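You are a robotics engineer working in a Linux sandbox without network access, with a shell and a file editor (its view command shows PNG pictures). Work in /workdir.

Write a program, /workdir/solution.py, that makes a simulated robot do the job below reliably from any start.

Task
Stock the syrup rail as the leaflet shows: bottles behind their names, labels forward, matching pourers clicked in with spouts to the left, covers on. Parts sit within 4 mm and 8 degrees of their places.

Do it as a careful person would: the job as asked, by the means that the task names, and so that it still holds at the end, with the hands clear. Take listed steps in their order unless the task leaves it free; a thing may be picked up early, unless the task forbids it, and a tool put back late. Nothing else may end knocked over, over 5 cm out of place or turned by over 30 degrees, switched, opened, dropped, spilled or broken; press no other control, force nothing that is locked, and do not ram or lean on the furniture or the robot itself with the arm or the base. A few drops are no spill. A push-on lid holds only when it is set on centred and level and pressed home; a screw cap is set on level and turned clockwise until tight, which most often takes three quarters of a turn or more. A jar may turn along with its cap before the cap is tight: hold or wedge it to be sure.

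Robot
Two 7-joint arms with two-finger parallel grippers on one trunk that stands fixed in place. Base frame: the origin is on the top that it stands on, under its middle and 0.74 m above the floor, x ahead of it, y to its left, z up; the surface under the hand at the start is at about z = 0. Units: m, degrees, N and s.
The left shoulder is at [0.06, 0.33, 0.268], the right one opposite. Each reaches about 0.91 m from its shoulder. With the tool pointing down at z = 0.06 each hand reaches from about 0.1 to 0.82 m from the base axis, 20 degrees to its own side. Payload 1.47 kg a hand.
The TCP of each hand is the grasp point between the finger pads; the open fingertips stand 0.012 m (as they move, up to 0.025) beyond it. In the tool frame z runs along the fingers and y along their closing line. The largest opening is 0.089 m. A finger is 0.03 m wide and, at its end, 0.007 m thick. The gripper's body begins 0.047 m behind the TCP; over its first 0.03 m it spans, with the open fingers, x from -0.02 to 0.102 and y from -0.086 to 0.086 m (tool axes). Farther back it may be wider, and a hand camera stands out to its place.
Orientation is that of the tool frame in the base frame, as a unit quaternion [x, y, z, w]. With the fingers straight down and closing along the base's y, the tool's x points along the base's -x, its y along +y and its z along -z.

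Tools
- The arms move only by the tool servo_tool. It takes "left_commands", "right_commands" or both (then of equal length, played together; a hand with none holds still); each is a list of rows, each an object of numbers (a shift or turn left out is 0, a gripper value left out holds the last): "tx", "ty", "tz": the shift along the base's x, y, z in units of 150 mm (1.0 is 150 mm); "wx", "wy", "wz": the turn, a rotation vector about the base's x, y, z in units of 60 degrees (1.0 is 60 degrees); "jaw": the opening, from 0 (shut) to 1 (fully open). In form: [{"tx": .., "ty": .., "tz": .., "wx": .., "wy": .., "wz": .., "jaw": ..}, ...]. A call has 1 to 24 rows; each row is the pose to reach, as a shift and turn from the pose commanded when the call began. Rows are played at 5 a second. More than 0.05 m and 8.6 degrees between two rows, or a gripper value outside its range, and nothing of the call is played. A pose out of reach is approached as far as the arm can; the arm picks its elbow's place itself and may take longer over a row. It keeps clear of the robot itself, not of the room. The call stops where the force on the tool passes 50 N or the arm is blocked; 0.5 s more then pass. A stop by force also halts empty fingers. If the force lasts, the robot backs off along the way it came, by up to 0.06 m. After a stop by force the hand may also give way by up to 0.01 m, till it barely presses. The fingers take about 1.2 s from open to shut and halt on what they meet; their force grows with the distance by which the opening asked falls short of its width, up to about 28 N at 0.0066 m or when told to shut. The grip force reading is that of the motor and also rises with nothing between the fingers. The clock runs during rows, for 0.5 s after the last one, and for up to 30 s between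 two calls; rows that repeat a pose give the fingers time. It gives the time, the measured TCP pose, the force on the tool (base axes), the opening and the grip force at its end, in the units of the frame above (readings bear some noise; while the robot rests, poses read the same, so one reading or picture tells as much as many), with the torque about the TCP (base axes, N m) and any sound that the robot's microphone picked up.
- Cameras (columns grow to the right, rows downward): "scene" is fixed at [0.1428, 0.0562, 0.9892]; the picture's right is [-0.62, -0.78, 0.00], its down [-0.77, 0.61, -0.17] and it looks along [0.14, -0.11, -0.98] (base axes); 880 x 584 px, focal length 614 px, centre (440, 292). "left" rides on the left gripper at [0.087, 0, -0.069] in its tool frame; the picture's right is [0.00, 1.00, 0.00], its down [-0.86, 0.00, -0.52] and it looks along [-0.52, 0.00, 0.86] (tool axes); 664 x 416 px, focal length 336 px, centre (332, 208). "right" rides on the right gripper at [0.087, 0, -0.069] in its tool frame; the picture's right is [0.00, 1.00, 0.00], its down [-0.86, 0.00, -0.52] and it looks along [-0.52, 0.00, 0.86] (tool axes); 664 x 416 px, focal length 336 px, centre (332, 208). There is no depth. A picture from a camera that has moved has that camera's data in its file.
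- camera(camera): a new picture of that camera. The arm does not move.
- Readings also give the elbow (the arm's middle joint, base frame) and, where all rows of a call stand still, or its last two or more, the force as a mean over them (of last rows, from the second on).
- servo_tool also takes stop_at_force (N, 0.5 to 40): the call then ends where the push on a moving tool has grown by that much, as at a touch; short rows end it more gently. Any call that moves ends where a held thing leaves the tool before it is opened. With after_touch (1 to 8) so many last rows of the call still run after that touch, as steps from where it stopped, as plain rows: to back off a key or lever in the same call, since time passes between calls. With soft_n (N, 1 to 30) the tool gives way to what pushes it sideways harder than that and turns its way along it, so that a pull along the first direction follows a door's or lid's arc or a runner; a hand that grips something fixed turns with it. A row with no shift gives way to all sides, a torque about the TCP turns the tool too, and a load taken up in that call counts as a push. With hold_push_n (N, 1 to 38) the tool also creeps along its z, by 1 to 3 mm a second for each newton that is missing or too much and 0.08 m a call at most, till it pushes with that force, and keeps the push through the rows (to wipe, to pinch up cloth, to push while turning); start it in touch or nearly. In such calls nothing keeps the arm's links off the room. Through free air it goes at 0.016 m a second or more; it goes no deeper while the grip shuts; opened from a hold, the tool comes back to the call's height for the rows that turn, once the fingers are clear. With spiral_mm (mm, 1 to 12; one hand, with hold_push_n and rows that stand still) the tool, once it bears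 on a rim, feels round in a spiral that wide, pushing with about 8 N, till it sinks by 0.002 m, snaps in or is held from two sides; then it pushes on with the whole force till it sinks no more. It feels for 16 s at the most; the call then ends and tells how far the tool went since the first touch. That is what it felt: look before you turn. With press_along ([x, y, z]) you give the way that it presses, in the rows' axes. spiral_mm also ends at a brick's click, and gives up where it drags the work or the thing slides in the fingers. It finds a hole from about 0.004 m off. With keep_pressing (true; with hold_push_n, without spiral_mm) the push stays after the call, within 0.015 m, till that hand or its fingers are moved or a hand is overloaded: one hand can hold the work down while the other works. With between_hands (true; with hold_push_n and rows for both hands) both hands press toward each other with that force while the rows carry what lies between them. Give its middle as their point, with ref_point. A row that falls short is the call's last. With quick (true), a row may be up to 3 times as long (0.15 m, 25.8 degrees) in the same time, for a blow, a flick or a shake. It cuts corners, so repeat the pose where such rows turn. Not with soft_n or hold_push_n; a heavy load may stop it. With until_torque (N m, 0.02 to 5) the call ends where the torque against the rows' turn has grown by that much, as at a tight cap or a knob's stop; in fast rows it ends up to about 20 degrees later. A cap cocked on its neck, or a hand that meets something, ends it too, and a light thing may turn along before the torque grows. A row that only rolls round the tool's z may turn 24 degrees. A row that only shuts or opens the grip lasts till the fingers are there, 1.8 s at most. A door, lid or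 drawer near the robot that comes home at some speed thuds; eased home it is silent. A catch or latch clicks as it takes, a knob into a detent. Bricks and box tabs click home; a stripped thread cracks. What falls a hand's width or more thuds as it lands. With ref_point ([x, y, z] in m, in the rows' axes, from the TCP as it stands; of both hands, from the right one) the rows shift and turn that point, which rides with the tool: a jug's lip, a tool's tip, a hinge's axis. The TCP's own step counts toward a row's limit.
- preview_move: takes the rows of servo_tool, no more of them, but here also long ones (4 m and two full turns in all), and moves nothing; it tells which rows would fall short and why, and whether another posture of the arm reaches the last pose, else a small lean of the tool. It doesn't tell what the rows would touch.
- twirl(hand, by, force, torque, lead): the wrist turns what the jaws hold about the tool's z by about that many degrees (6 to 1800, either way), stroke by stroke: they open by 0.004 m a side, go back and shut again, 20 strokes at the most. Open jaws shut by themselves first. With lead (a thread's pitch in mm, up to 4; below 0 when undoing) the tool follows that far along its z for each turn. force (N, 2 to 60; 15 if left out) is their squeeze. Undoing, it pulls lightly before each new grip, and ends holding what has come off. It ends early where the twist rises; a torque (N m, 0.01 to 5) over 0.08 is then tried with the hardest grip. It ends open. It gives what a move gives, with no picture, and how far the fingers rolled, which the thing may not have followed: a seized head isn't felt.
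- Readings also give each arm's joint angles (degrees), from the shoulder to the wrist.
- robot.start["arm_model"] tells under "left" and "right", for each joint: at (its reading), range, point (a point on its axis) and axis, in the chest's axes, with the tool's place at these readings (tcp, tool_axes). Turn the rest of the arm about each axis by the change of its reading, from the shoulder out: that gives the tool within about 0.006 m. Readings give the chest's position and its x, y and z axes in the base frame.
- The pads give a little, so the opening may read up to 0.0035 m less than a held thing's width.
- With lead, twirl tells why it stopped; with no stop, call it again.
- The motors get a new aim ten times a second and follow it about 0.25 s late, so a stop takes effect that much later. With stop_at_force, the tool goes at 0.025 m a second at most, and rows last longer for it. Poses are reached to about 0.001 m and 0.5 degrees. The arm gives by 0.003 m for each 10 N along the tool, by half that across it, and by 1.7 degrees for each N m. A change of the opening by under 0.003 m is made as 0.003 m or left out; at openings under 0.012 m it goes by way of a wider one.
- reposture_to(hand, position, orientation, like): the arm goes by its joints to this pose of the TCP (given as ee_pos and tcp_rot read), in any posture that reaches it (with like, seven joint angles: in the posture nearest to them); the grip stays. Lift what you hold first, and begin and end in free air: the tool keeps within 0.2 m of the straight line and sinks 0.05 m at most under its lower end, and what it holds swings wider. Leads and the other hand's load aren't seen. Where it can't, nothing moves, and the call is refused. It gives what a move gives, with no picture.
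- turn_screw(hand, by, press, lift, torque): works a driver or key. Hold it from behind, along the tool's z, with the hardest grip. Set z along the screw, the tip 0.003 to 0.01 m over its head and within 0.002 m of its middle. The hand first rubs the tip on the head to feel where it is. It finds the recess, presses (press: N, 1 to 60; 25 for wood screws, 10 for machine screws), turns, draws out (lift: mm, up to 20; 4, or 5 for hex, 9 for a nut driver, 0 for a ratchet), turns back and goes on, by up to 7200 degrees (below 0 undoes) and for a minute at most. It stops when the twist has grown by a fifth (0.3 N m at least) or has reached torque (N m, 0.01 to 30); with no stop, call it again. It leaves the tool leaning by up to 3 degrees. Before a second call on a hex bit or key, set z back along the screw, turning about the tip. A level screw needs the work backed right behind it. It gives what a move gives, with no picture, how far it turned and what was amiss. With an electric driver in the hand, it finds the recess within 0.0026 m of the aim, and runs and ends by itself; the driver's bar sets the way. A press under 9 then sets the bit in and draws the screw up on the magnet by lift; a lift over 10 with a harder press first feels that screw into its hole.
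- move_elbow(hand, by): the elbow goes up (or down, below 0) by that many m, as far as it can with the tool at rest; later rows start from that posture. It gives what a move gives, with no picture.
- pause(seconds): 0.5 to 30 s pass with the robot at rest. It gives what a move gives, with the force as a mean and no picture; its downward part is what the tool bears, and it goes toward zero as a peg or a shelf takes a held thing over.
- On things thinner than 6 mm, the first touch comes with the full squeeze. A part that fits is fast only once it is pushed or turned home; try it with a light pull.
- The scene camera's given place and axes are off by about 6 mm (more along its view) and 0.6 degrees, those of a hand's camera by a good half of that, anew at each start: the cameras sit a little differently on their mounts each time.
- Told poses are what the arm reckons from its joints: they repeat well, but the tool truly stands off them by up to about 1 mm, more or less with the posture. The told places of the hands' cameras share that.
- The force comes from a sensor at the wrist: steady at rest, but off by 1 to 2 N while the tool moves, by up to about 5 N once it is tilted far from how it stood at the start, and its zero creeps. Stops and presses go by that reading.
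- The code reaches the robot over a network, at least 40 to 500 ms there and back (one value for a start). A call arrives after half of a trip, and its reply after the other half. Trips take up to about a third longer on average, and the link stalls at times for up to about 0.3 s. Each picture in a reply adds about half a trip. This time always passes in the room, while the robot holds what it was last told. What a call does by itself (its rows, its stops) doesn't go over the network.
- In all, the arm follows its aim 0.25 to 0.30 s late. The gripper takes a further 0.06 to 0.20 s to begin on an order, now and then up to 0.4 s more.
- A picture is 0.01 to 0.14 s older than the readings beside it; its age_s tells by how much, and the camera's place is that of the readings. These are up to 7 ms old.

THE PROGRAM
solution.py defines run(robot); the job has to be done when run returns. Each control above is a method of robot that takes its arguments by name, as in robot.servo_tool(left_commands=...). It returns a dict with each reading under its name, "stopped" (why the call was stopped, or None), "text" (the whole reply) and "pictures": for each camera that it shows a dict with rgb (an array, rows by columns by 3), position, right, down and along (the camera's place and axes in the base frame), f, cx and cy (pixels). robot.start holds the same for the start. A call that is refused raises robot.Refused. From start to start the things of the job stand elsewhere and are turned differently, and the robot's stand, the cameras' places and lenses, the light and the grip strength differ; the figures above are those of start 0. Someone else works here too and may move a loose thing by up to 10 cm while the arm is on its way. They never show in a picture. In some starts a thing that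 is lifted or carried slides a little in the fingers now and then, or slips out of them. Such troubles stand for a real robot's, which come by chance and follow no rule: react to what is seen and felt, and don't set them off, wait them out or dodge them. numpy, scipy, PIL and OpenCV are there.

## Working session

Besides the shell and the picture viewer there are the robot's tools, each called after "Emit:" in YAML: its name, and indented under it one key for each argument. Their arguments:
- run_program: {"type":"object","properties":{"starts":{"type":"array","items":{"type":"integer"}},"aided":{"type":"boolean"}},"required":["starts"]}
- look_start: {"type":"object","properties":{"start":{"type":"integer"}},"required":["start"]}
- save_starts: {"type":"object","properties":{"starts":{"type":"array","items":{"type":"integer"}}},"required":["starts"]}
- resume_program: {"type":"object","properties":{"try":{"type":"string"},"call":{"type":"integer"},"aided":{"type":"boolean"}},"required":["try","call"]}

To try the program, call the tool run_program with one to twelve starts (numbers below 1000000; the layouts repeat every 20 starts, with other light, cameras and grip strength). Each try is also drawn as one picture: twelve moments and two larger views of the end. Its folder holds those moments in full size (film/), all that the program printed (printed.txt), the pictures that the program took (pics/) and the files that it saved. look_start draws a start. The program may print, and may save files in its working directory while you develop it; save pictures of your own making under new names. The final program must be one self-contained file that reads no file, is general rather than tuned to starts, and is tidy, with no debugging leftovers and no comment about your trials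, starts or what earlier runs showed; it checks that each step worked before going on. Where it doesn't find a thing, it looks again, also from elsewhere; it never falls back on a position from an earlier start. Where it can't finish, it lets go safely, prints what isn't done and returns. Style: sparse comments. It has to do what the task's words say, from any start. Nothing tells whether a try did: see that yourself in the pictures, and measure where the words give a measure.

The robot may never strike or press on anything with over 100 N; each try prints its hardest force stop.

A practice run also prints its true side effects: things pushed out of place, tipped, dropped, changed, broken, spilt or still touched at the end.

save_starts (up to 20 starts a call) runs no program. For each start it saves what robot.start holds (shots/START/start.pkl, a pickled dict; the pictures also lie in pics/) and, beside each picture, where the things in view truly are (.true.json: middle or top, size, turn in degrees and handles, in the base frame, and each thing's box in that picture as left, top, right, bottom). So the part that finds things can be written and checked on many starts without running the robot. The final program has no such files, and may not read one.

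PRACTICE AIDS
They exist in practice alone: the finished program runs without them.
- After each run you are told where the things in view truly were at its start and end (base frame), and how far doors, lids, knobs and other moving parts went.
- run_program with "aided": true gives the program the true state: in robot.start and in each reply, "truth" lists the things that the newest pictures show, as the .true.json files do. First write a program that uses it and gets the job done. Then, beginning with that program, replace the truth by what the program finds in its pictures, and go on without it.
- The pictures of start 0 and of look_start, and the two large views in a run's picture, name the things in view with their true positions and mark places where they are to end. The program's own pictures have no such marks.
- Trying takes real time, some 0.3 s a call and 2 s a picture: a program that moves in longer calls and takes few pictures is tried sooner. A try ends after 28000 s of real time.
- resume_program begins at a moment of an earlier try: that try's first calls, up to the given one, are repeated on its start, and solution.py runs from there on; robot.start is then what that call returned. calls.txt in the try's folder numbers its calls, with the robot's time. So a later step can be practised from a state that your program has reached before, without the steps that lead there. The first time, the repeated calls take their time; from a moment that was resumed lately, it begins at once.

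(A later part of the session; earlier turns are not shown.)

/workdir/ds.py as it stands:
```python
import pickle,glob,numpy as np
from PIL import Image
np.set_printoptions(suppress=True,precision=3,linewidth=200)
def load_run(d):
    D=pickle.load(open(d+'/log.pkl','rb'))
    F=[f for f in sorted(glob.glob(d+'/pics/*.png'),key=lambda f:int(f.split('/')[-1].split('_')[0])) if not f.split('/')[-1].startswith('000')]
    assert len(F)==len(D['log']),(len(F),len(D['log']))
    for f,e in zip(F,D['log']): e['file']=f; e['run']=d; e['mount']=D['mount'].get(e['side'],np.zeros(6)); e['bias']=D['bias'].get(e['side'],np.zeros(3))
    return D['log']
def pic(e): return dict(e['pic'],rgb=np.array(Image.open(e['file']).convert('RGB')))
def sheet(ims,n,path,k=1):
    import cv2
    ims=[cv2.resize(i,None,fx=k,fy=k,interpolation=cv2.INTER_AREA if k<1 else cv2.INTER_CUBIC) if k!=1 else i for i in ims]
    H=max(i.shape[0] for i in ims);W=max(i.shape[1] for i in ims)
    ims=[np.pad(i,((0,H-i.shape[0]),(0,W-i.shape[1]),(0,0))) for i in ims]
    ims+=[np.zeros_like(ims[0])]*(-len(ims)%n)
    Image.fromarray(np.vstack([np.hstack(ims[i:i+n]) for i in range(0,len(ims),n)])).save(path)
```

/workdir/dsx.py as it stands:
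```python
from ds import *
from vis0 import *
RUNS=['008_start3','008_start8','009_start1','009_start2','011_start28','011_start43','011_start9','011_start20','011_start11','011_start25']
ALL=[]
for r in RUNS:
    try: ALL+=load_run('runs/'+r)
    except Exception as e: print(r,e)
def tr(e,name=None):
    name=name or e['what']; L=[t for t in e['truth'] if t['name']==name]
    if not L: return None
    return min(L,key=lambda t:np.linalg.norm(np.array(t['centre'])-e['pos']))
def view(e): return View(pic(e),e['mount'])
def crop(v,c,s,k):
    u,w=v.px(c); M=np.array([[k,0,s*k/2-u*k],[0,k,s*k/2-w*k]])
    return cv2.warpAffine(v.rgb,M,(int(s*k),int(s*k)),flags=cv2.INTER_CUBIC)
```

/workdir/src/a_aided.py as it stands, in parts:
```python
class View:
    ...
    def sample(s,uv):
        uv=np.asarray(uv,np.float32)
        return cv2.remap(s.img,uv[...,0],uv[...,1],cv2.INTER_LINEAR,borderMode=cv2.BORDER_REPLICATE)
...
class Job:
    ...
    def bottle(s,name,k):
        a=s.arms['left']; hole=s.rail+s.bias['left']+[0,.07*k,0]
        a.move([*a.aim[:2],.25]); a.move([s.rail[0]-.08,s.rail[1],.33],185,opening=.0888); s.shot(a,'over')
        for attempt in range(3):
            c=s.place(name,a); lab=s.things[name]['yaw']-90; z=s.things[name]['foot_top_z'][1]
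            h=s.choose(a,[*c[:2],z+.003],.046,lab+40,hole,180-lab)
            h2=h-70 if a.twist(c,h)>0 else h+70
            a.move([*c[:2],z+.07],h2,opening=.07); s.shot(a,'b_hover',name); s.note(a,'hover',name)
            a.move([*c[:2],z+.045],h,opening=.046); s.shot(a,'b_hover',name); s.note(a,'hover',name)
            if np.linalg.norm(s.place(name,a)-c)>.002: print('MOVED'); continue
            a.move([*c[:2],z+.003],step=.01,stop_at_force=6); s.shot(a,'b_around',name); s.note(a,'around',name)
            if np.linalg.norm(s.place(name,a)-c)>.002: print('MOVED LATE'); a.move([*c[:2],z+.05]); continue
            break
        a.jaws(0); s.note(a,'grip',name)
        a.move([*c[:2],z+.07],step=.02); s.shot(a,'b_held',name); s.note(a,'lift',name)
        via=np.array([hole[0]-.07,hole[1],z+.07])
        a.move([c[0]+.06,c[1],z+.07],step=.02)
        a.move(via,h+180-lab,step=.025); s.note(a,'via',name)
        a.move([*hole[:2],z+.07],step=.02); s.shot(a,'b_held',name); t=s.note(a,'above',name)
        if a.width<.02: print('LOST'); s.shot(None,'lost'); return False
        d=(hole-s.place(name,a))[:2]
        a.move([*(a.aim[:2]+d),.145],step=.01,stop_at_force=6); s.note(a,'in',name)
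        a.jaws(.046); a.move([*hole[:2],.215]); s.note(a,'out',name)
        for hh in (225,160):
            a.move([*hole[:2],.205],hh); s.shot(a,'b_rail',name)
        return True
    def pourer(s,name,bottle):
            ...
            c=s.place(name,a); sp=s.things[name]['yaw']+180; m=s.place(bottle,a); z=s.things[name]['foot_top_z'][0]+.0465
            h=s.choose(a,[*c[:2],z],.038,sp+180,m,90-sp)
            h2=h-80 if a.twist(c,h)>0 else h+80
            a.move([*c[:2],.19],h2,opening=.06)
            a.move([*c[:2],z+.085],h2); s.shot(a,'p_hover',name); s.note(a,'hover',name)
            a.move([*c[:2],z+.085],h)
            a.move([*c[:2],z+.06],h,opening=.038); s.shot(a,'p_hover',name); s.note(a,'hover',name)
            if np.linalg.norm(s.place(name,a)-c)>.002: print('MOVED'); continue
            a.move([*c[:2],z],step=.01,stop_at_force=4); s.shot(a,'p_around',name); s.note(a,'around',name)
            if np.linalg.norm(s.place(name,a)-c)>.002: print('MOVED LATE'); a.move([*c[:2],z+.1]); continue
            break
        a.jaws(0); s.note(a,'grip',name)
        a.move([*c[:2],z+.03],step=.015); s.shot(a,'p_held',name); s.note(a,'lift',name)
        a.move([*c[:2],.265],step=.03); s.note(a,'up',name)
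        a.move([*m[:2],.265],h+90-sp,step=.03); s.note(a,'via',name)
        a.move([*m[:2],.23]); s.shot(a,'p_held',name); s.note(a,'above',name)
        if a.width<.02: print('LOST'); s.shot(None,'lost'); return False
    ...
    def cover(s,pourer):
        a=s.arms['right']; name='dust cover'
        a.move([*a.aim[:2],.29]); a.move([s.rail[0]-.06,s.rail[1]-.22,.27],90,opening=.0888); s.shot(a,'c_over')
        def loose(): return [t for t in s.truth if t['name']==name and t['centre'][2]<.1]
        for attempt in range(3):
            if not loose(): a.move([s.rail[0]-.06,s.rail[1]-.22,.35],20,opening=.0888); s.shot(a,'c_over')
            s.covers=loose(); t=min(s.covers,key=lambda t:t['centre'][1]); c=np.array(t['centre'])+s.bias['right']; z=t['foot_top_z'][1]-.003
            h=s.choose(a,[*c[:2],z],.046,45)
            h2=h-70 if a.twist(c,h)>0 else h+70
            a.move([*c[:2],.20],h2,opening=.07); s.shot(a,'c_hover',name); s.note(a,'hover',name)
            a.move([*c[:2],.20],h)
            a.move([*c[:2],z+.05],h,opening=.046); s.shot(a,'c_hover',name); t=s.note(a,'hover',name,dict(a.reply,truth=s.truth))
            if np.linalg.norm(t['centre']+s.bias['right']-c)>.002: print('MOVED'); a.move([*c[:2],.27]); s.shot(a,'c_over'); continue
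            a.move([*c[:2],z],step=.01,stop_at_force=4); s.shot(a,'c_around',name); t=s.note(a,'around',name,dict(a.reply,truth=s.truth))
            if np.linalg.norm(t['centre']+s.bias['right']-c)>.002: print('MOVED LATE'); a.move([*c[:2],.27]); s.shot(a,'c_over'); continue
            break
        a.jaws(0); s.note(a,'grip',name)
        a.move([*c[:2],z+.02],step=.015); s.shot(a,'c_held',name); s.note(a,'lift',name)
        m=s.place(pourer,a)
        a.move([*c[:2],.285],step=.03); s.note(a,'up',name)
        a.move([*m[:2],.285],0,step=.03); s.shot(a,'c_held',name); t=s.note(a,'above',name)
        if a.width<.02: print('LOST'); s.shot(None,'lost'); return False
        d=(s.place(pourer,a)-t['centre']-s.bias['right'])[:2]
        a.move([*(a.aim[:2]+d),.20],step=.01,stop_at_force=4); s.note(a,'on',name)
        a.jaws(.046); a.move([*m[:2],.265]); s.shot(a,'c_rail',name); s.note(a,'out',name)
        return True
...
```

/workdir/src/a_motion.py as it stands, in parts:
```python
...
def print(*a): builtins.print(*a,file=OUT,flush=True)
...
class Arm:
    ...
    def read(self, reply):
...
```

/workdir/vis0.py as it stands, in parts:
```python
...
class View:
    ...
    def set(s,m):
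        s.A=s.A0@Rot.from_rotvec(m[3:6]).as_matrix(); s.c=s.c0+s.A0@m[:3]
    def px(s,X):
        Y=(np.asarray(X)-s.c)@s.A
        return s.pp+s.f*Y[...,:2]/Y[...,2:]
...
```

View /workdir/v/a.png

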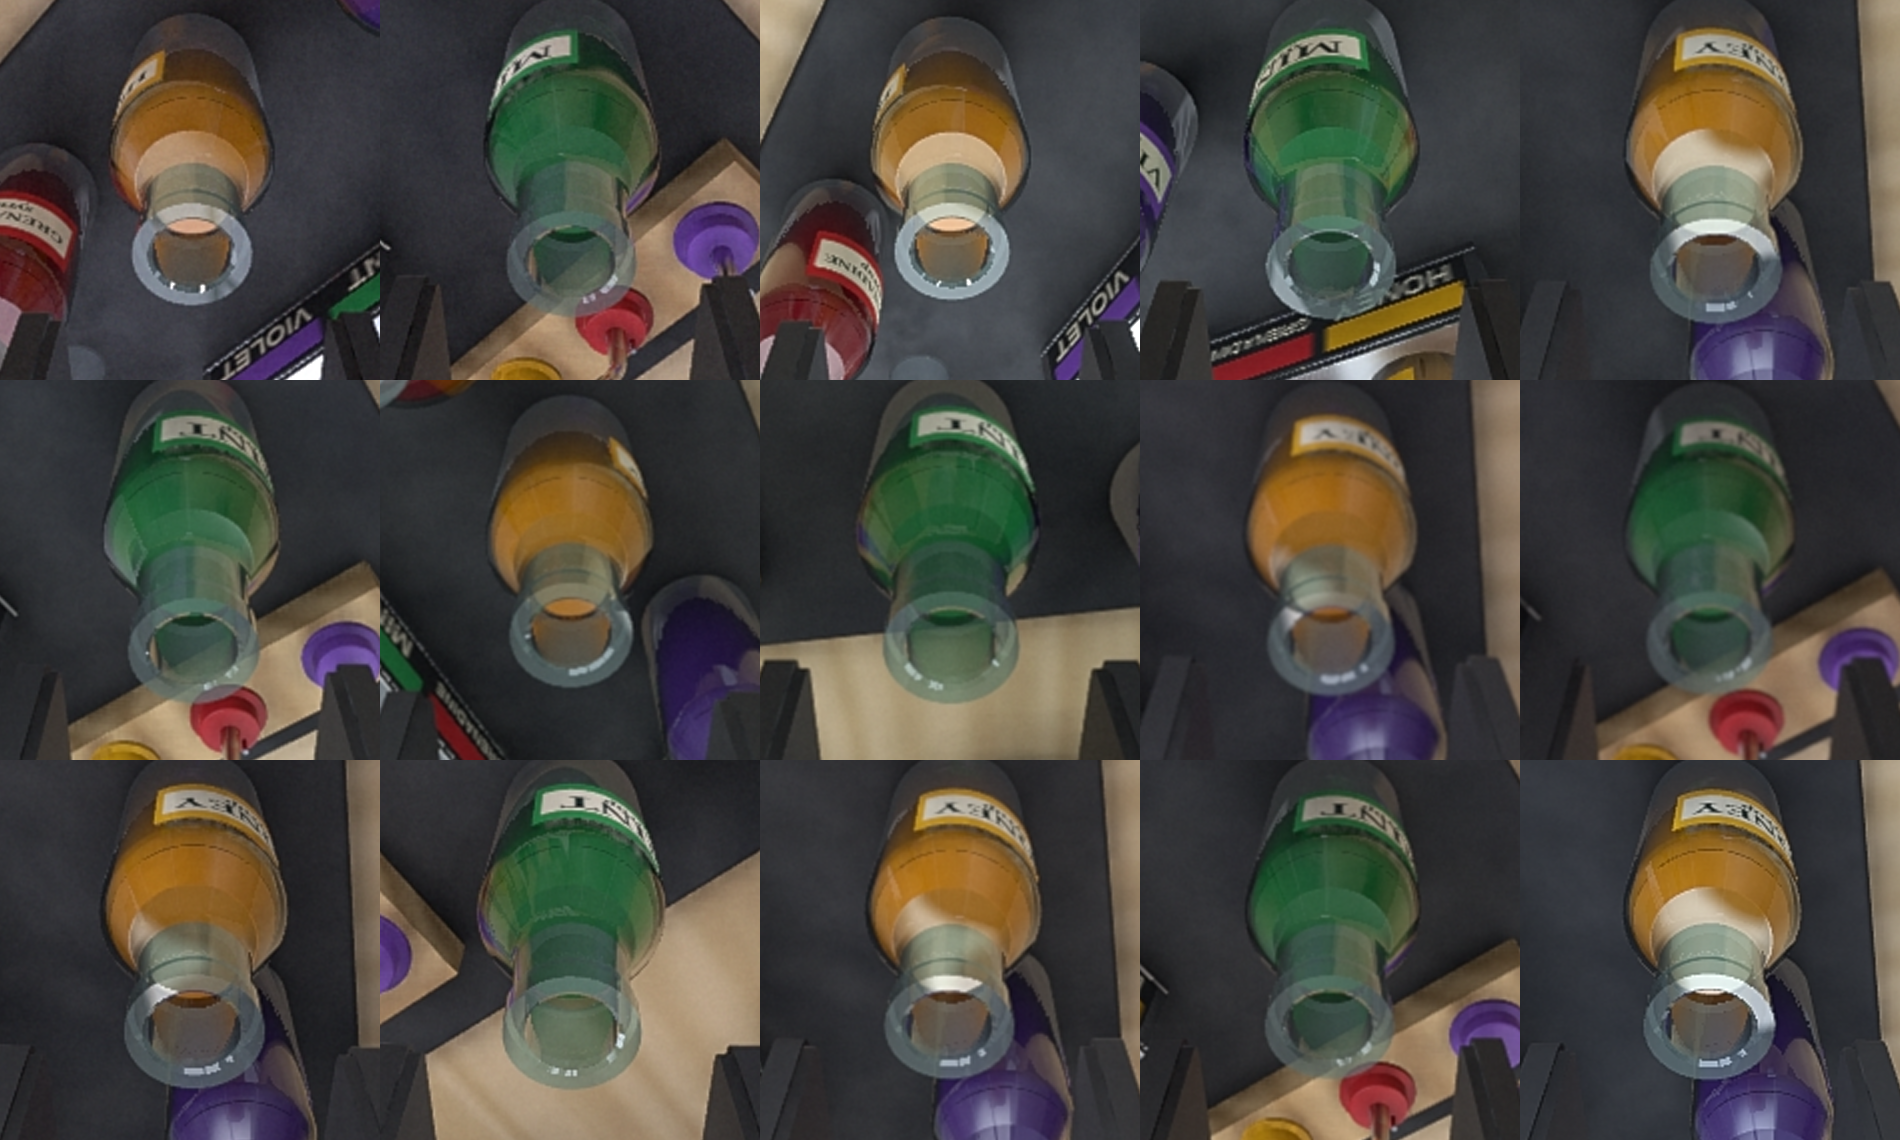

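```bash
cd /workdir; cat > t.py <<'E'
from dsx import *
import matplotlib; matplotlib.use('Agg'); import matplotlib.pyplot as plt
def strength(v,X,T):
    p=v.px(X); t=v.px(X+1e-4*T)-p; t/=np.linalg.norm(t,axis=-1,keepdims=True); n=t[...,::-1]*[-1,1]
    sh=p.shape; p=p.reshape(-1,sh[-2],2); n=n.reshape(p.shape); t=t.reshape(p.shape)
    gn=np.linalg.norm(v.sample(p+n)-v.sample(p-n),axis=-1); gt=np.linalg.norm(v.sample(p+t)-v.sample(p-t),axis=-1)
    return ((gn**2-gt**2)/(gn**2+gt**2+8**2)).reshape(sh[:-1])
fig,ax=plt.subplots(3,4,figsize=(20,15))
for row,(tags,H,Rm) in enumerate([(('b_hover','b_around'),.14,.03),(('p_hover','p_around'),.075,.022),(('c_hover','c_around'),.06,.022)]):
    E=[e for e in ALL if e['tag'] in tags and tr(e)]
    r=np.arange(.002,Rm,.00025); z=np.arange(0,H,.0005); acc=np.zeros((4,len(z),len(r)))
    for e in E:
        v=view(e); t=tr(e); c=np.array(t['centre'])+e['bias']; c[2]=[.012,.016,.012][row]
        if np.linalg.norm(c[:2]-e['pos'][:2])>.005: continue
        a0=np.arctan2(*(v.c-c)[1::-1]); a=a0+(np.arange(24)+.5)*2*np.pi/24
        U=np.stack([np.cos(a),np.sin(a),0*a],1); T=np.stack([-np.sin(a),np.cos(a),0*a],1)
        X=c+r[None,:,None,None]*U+z[:,None,None,None]*np.array([0,0,1])
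        s=strength(v,X,T); ca=np.cos(a-a0)
        acc[0]+=s.mean(-1); acc[1]+=s[...,ca>0].mean(-1); acc[2]+=s[...,ca<0].mean(-1)
        d=np.linalg.norm((v.c-c)[:2]); b=np.arccos(r/d); a=a0+np.stack([b,-b],1)
        X=c+r[None,:,None,None]*np.stack([np.cos(a),np.sin(a),0*a],-1)+z[:,None,None,None]*np.array([0,0,1])
        acc[3]+=strength(v,X,np.array([0,0,1.])).mean(-1)
    for k in range(4):
        ax[row,k].imshow(acc[k]/len(E),origin='lower',extent=[r[0]*1e3-.125,r[-1]*1e3+.125,-.25,z[-1]*1e3+.25],aspect='auto',vmin=0,vmax=.8,cmap='inferno'); ax[row,k].set_title(tags[0]+' '+['all','near','far','sil'][k])
    from scipy.ndimage import maximum_filter
    for k in range(3):
        A=acc[k]/len(E); pk=np.argwhere((A==maximum_filter(A,(7,5)))&(A>.25)); pk=sorted(pk,key=lambda i:-A[tuple(i)])[:9]
        print(tags[0],k,[(round(r[j]*1e3,2),round(z[i]*1e3,1),round(A[i,j],2)) for i,j in pk])
plt.tight_layout(); plt.savefig('v/a.png',dpi=80)
E
python3 t.py 2>&1 | sed 's/np.float64//g'
```

```text
Traceback (most recent call last):
  File "/workdir/t.py", line 2, in <module>
    import matplotlib; matplotlib.use('Agg'); import matplotlib.pyplot as plt
    ^^^^^^^^^^^^^^^^^
ModuleNotFoundError: No module named 'matplotlib'
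```

View /workdir/v/a.png

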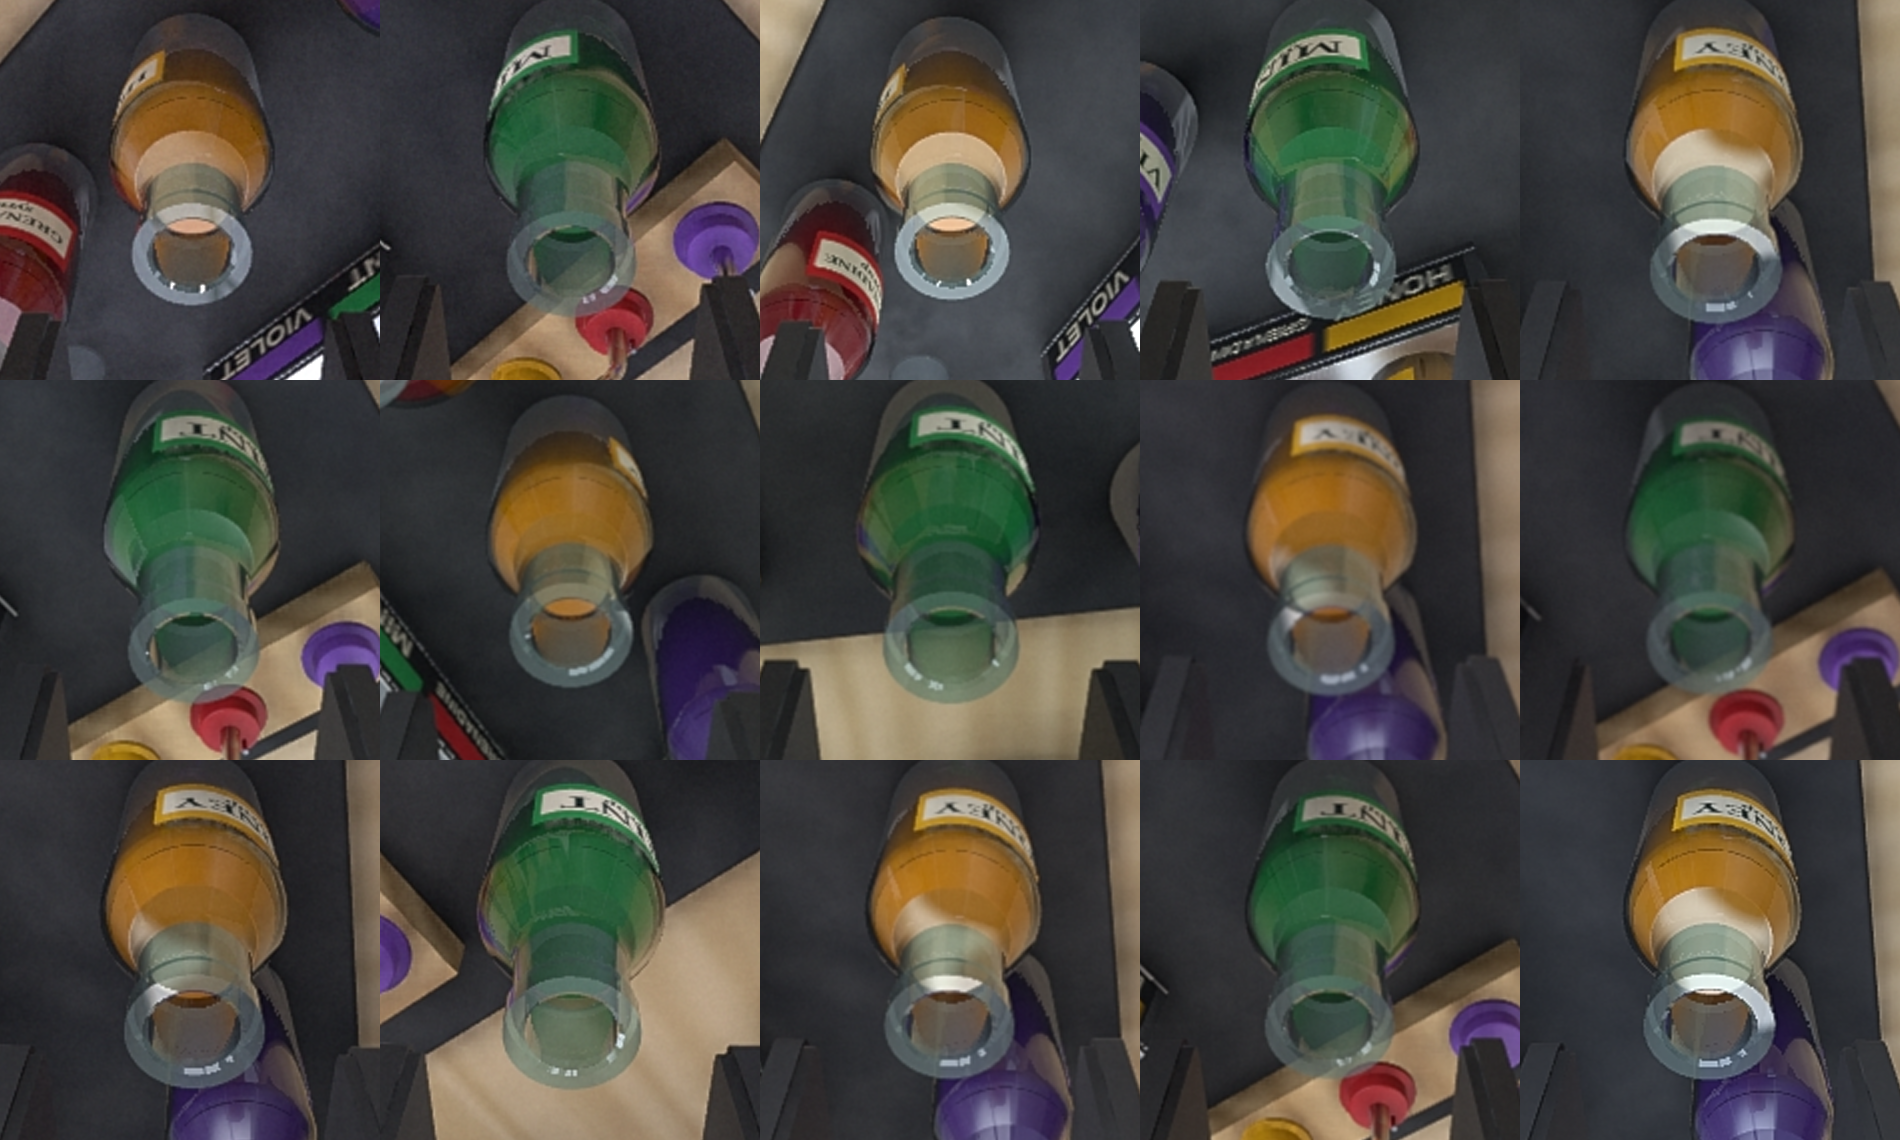

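```bash
cd /workdir; python3 - <<'E'
s=open('t.py').read()
s=s.replace("import matplotlib; matplotlib.use('Agg'); import matplotlib.pyplot as plt\n","ims=[]\n").replace("fig,ax=plt.subplots(3,4,figsize=(20,15))\n","")
i=s.index("        ax[row,k].imshow"); j=s.index("\n",i)
s=s[:i]+"""        im=cv2.applyColorMap(np.uint8(np.clip(acc[k][::-1]/len(E)/.7,0,1)*255),cv2.COLORMAP_INFERNO)[...,::-1]; im=cv2.resize(im,(440,440),interpolation=cv2.INTER_NEAREST)
        for q in np.arange(5,Rm*1e3,5): cv2.putText(im,'|%d'%q,(int((q-2)/(Rm*1e3-2)*440),435),0,.4,(0,255,0))
        for q in np.arange(10,H*1e3,10): cv2.putText(im,'_%d'%q,(0,int(440-q/H*.44)),0,.4,(0,255,0))
        ims.append(im)"""+s[j:]
s=s.replace("plt.tight_layout(); plt.savefig('v/a.png',dpi=80)","sheet(ims,4,'v/a.png')")
open('t.py','w').write(s)
E
python3 t.py 2>&1 | sed 's/np.float64//g'
```

```text
b_hover 0 [((13.75), (136.5), (0.73)), ((9.25), (135.5), (0.59)), ((24.75), (84.0), (0.49)), ((23.25), (83.5), (0.48)), ((24.0), (76.5), (0.44)), ((11.75), (110.5), (0.43)), ((12.5), (134.5), (0.42)), ((10.5), (108.5), (0.41)), ((12.25), (139.0), (0.41))]
b_hover 1 [((25.0), (3.5), (0.79)), ((13.75), (136.5), (0.69)), ((23.5), (81.0), (0.67)), ((24.75), (84.0), (0.66)), ((23.5), (75.0), (0.63)), ((12.5), (112.0), (0.61)), ((25.75), (54.0), (0.61)), ((21.75), (39.5), (0.61)), ((22.5), (43.0), (0.6))]
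b_hover 2 [((13.75), (136.5), (0.76)), ((9.25), (135.5), (0.57)), ((12.25), (129.5), (0.41)), ((20.75), (91.5), (0.4)), ((11.0), (136.0), (0.39)), ((13.75), (129.5), (0.37)), ((13.0), (132.5), (0.37)), ((9.25), (139.5), (0.34)), ((8.5), (114.5), (0.34))]
p_hover 0 [((17.75), (20.5), (0.64)), ((13.25), (29.5), (0.59)), ((15.75), (26.5), (0.4))]
p_hover 1 [((17.25), (19.0), (0.84)), ((12.75), (29.0), (0.7)), ((4.5), (30.5), (0.49)), ((13.5), (22.0), (0.47)), ((5.5), (24.0), (0.29)), ((8.5), (29.5), (0.26))]
p_hover 2 [((13.5), (29.5), (0.51)), ((17.25), (22.0), (0.49)), ((20.25), (22.5), (0.25)), ((21.0), (21.5), (0.25))]
c_hover 0 [((15.75), (50.5), (0.72)), ((15.0), (0.0), (0.39))]
c_hover 1 [((15.25), (49.5), (0.67)), ((15.25), (0.5), (0.55)), ((12.0), (41.5), (0.36))]
c_hover 2 [((15.25), (51.0), (0.81))]
```

View /workdir/v/a.png

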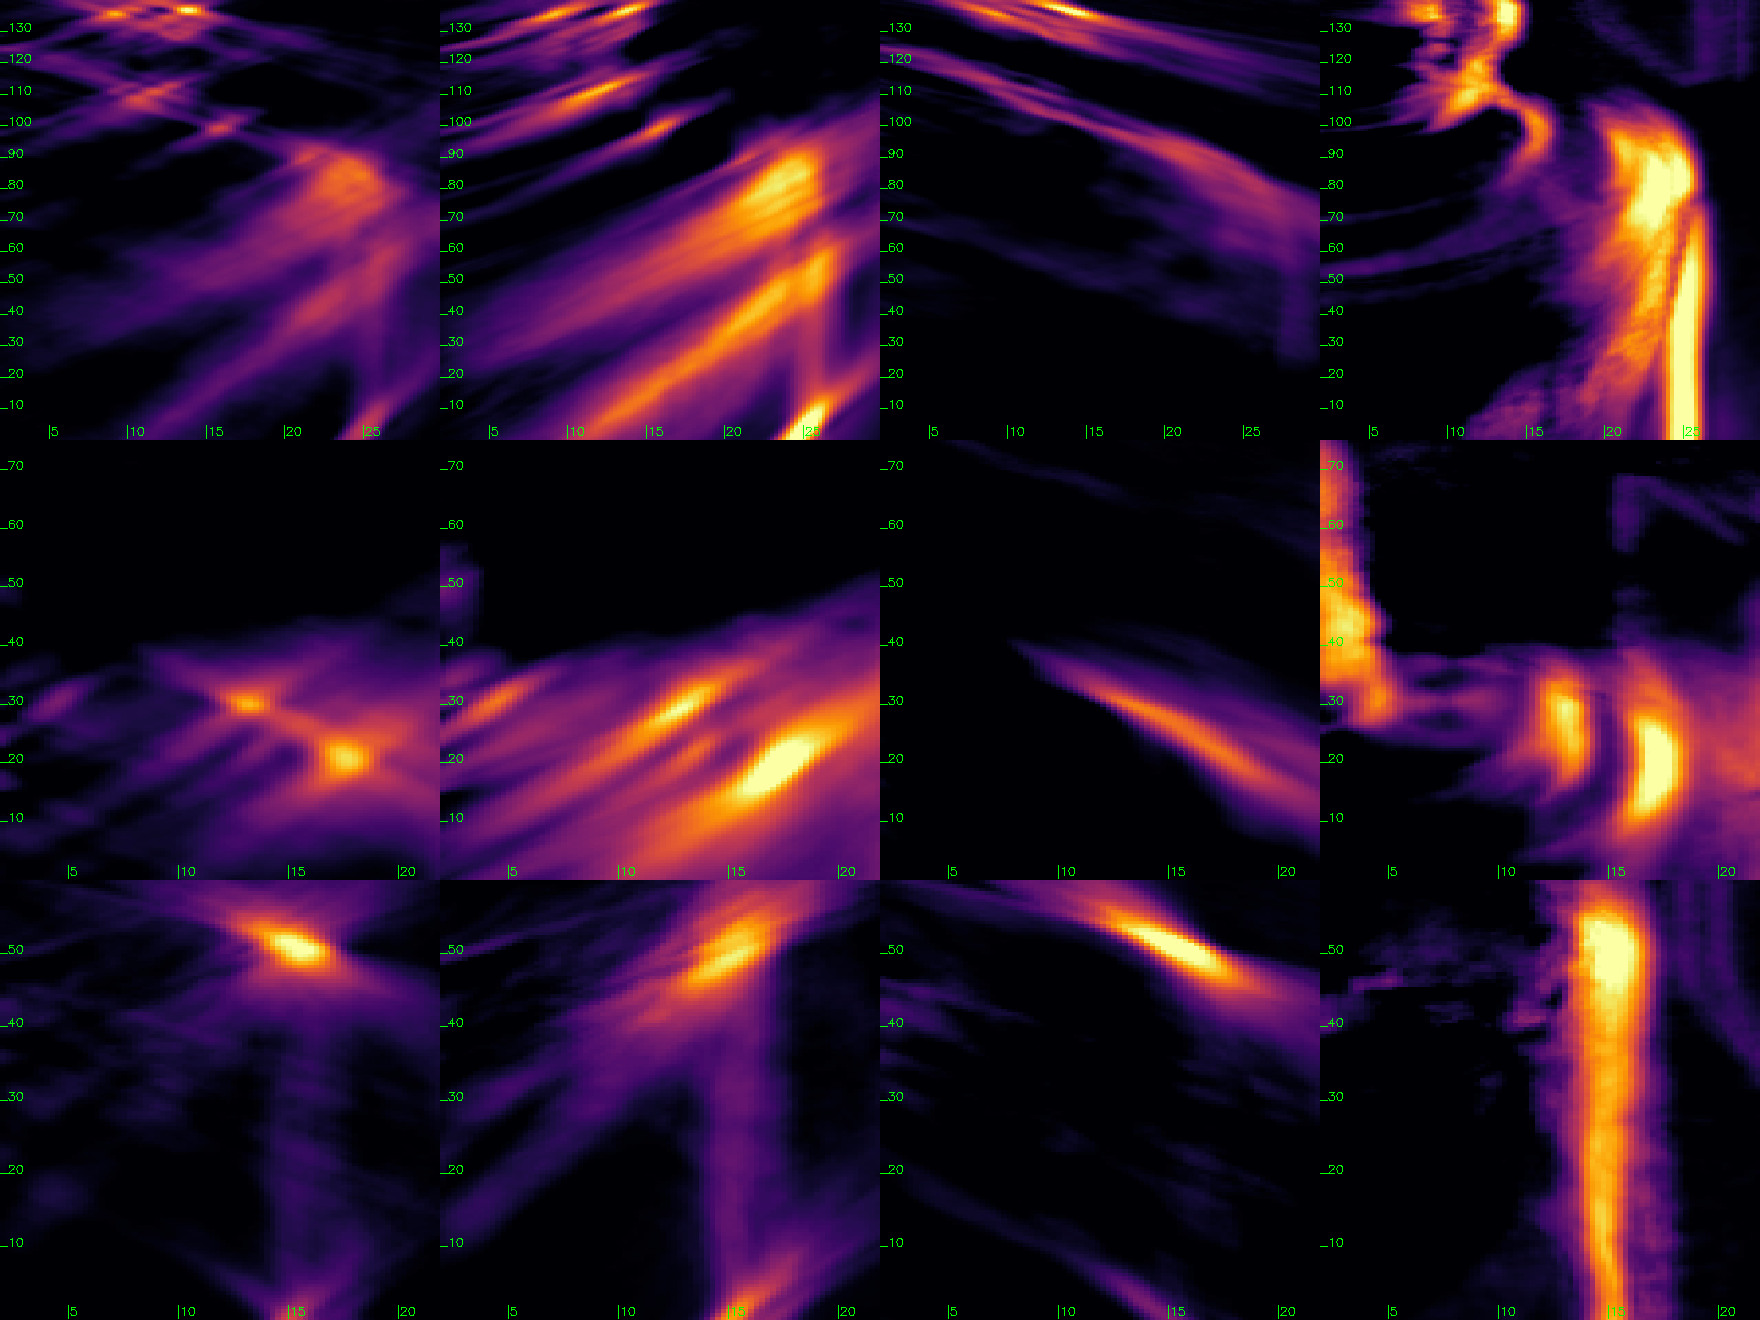

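```bash
cd /workdir; cat > t2.py <<'E'
from dsx import *
ims=[]
for tag in ('c_hover','c_around','c_held','c_rail'):
    E=[e for e in ALL if e['tag']==tag and tr(e,'dust cover')]
    print(tag,len(E),set(e['run'] for e in E))
    ims+=[crop(view(e),np.array(tr(e,'dust cover')['centre'])+e['bias']+[0,0,.01],190,2) for e in E[1::max(1,len(E)//5)][:5]]
sheet(ims,5,'v/a.png')
print(tr(E[0],'dust cover'))
ims=[]
for tag in ('p_hover','p_around','p_held','p_rail'):
    E=[e for e in ALL if e['tag']==tag and tr(e)]
    ims+=[crop(view(e),np.array(tr(e)['centre'])+e['bias']+[0,0,.01],190,2) for e in E[1::(len(E)//5-1)|1][:5]]
sheet(ims,5,'v/b.png')
E
python3 t2.py
```

```text
c_hover 34 {'runs/009_start1', 'runs/008_start3', 'runs/011_start20', 'runs/009_start2', 'runs/008_start8'}
c_around 17 {'runs/009_start1', 'runs/008_start3', 'runs/011_start20', 'runs/009_start2', 'runs/008_start8'}
c_held 34 {'runs/009_start1', 'runs/008_start3', 'runs/011_start20', 'runs/009_start2', 'runs/008_start8'}
c_rail 16 {'runs/009_start1', 'runs/009_start2', 'runs/008_start8', 'runs/008_start3'}
{'name': 'dust cover', 'centre': [0.35, 0.0, 0.186], 'size': [0.035, 0.035, 0.054], 'yaw': -135.0, 'tilt': 0, 'foot_top_z': [0.159, 0.213]}
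```

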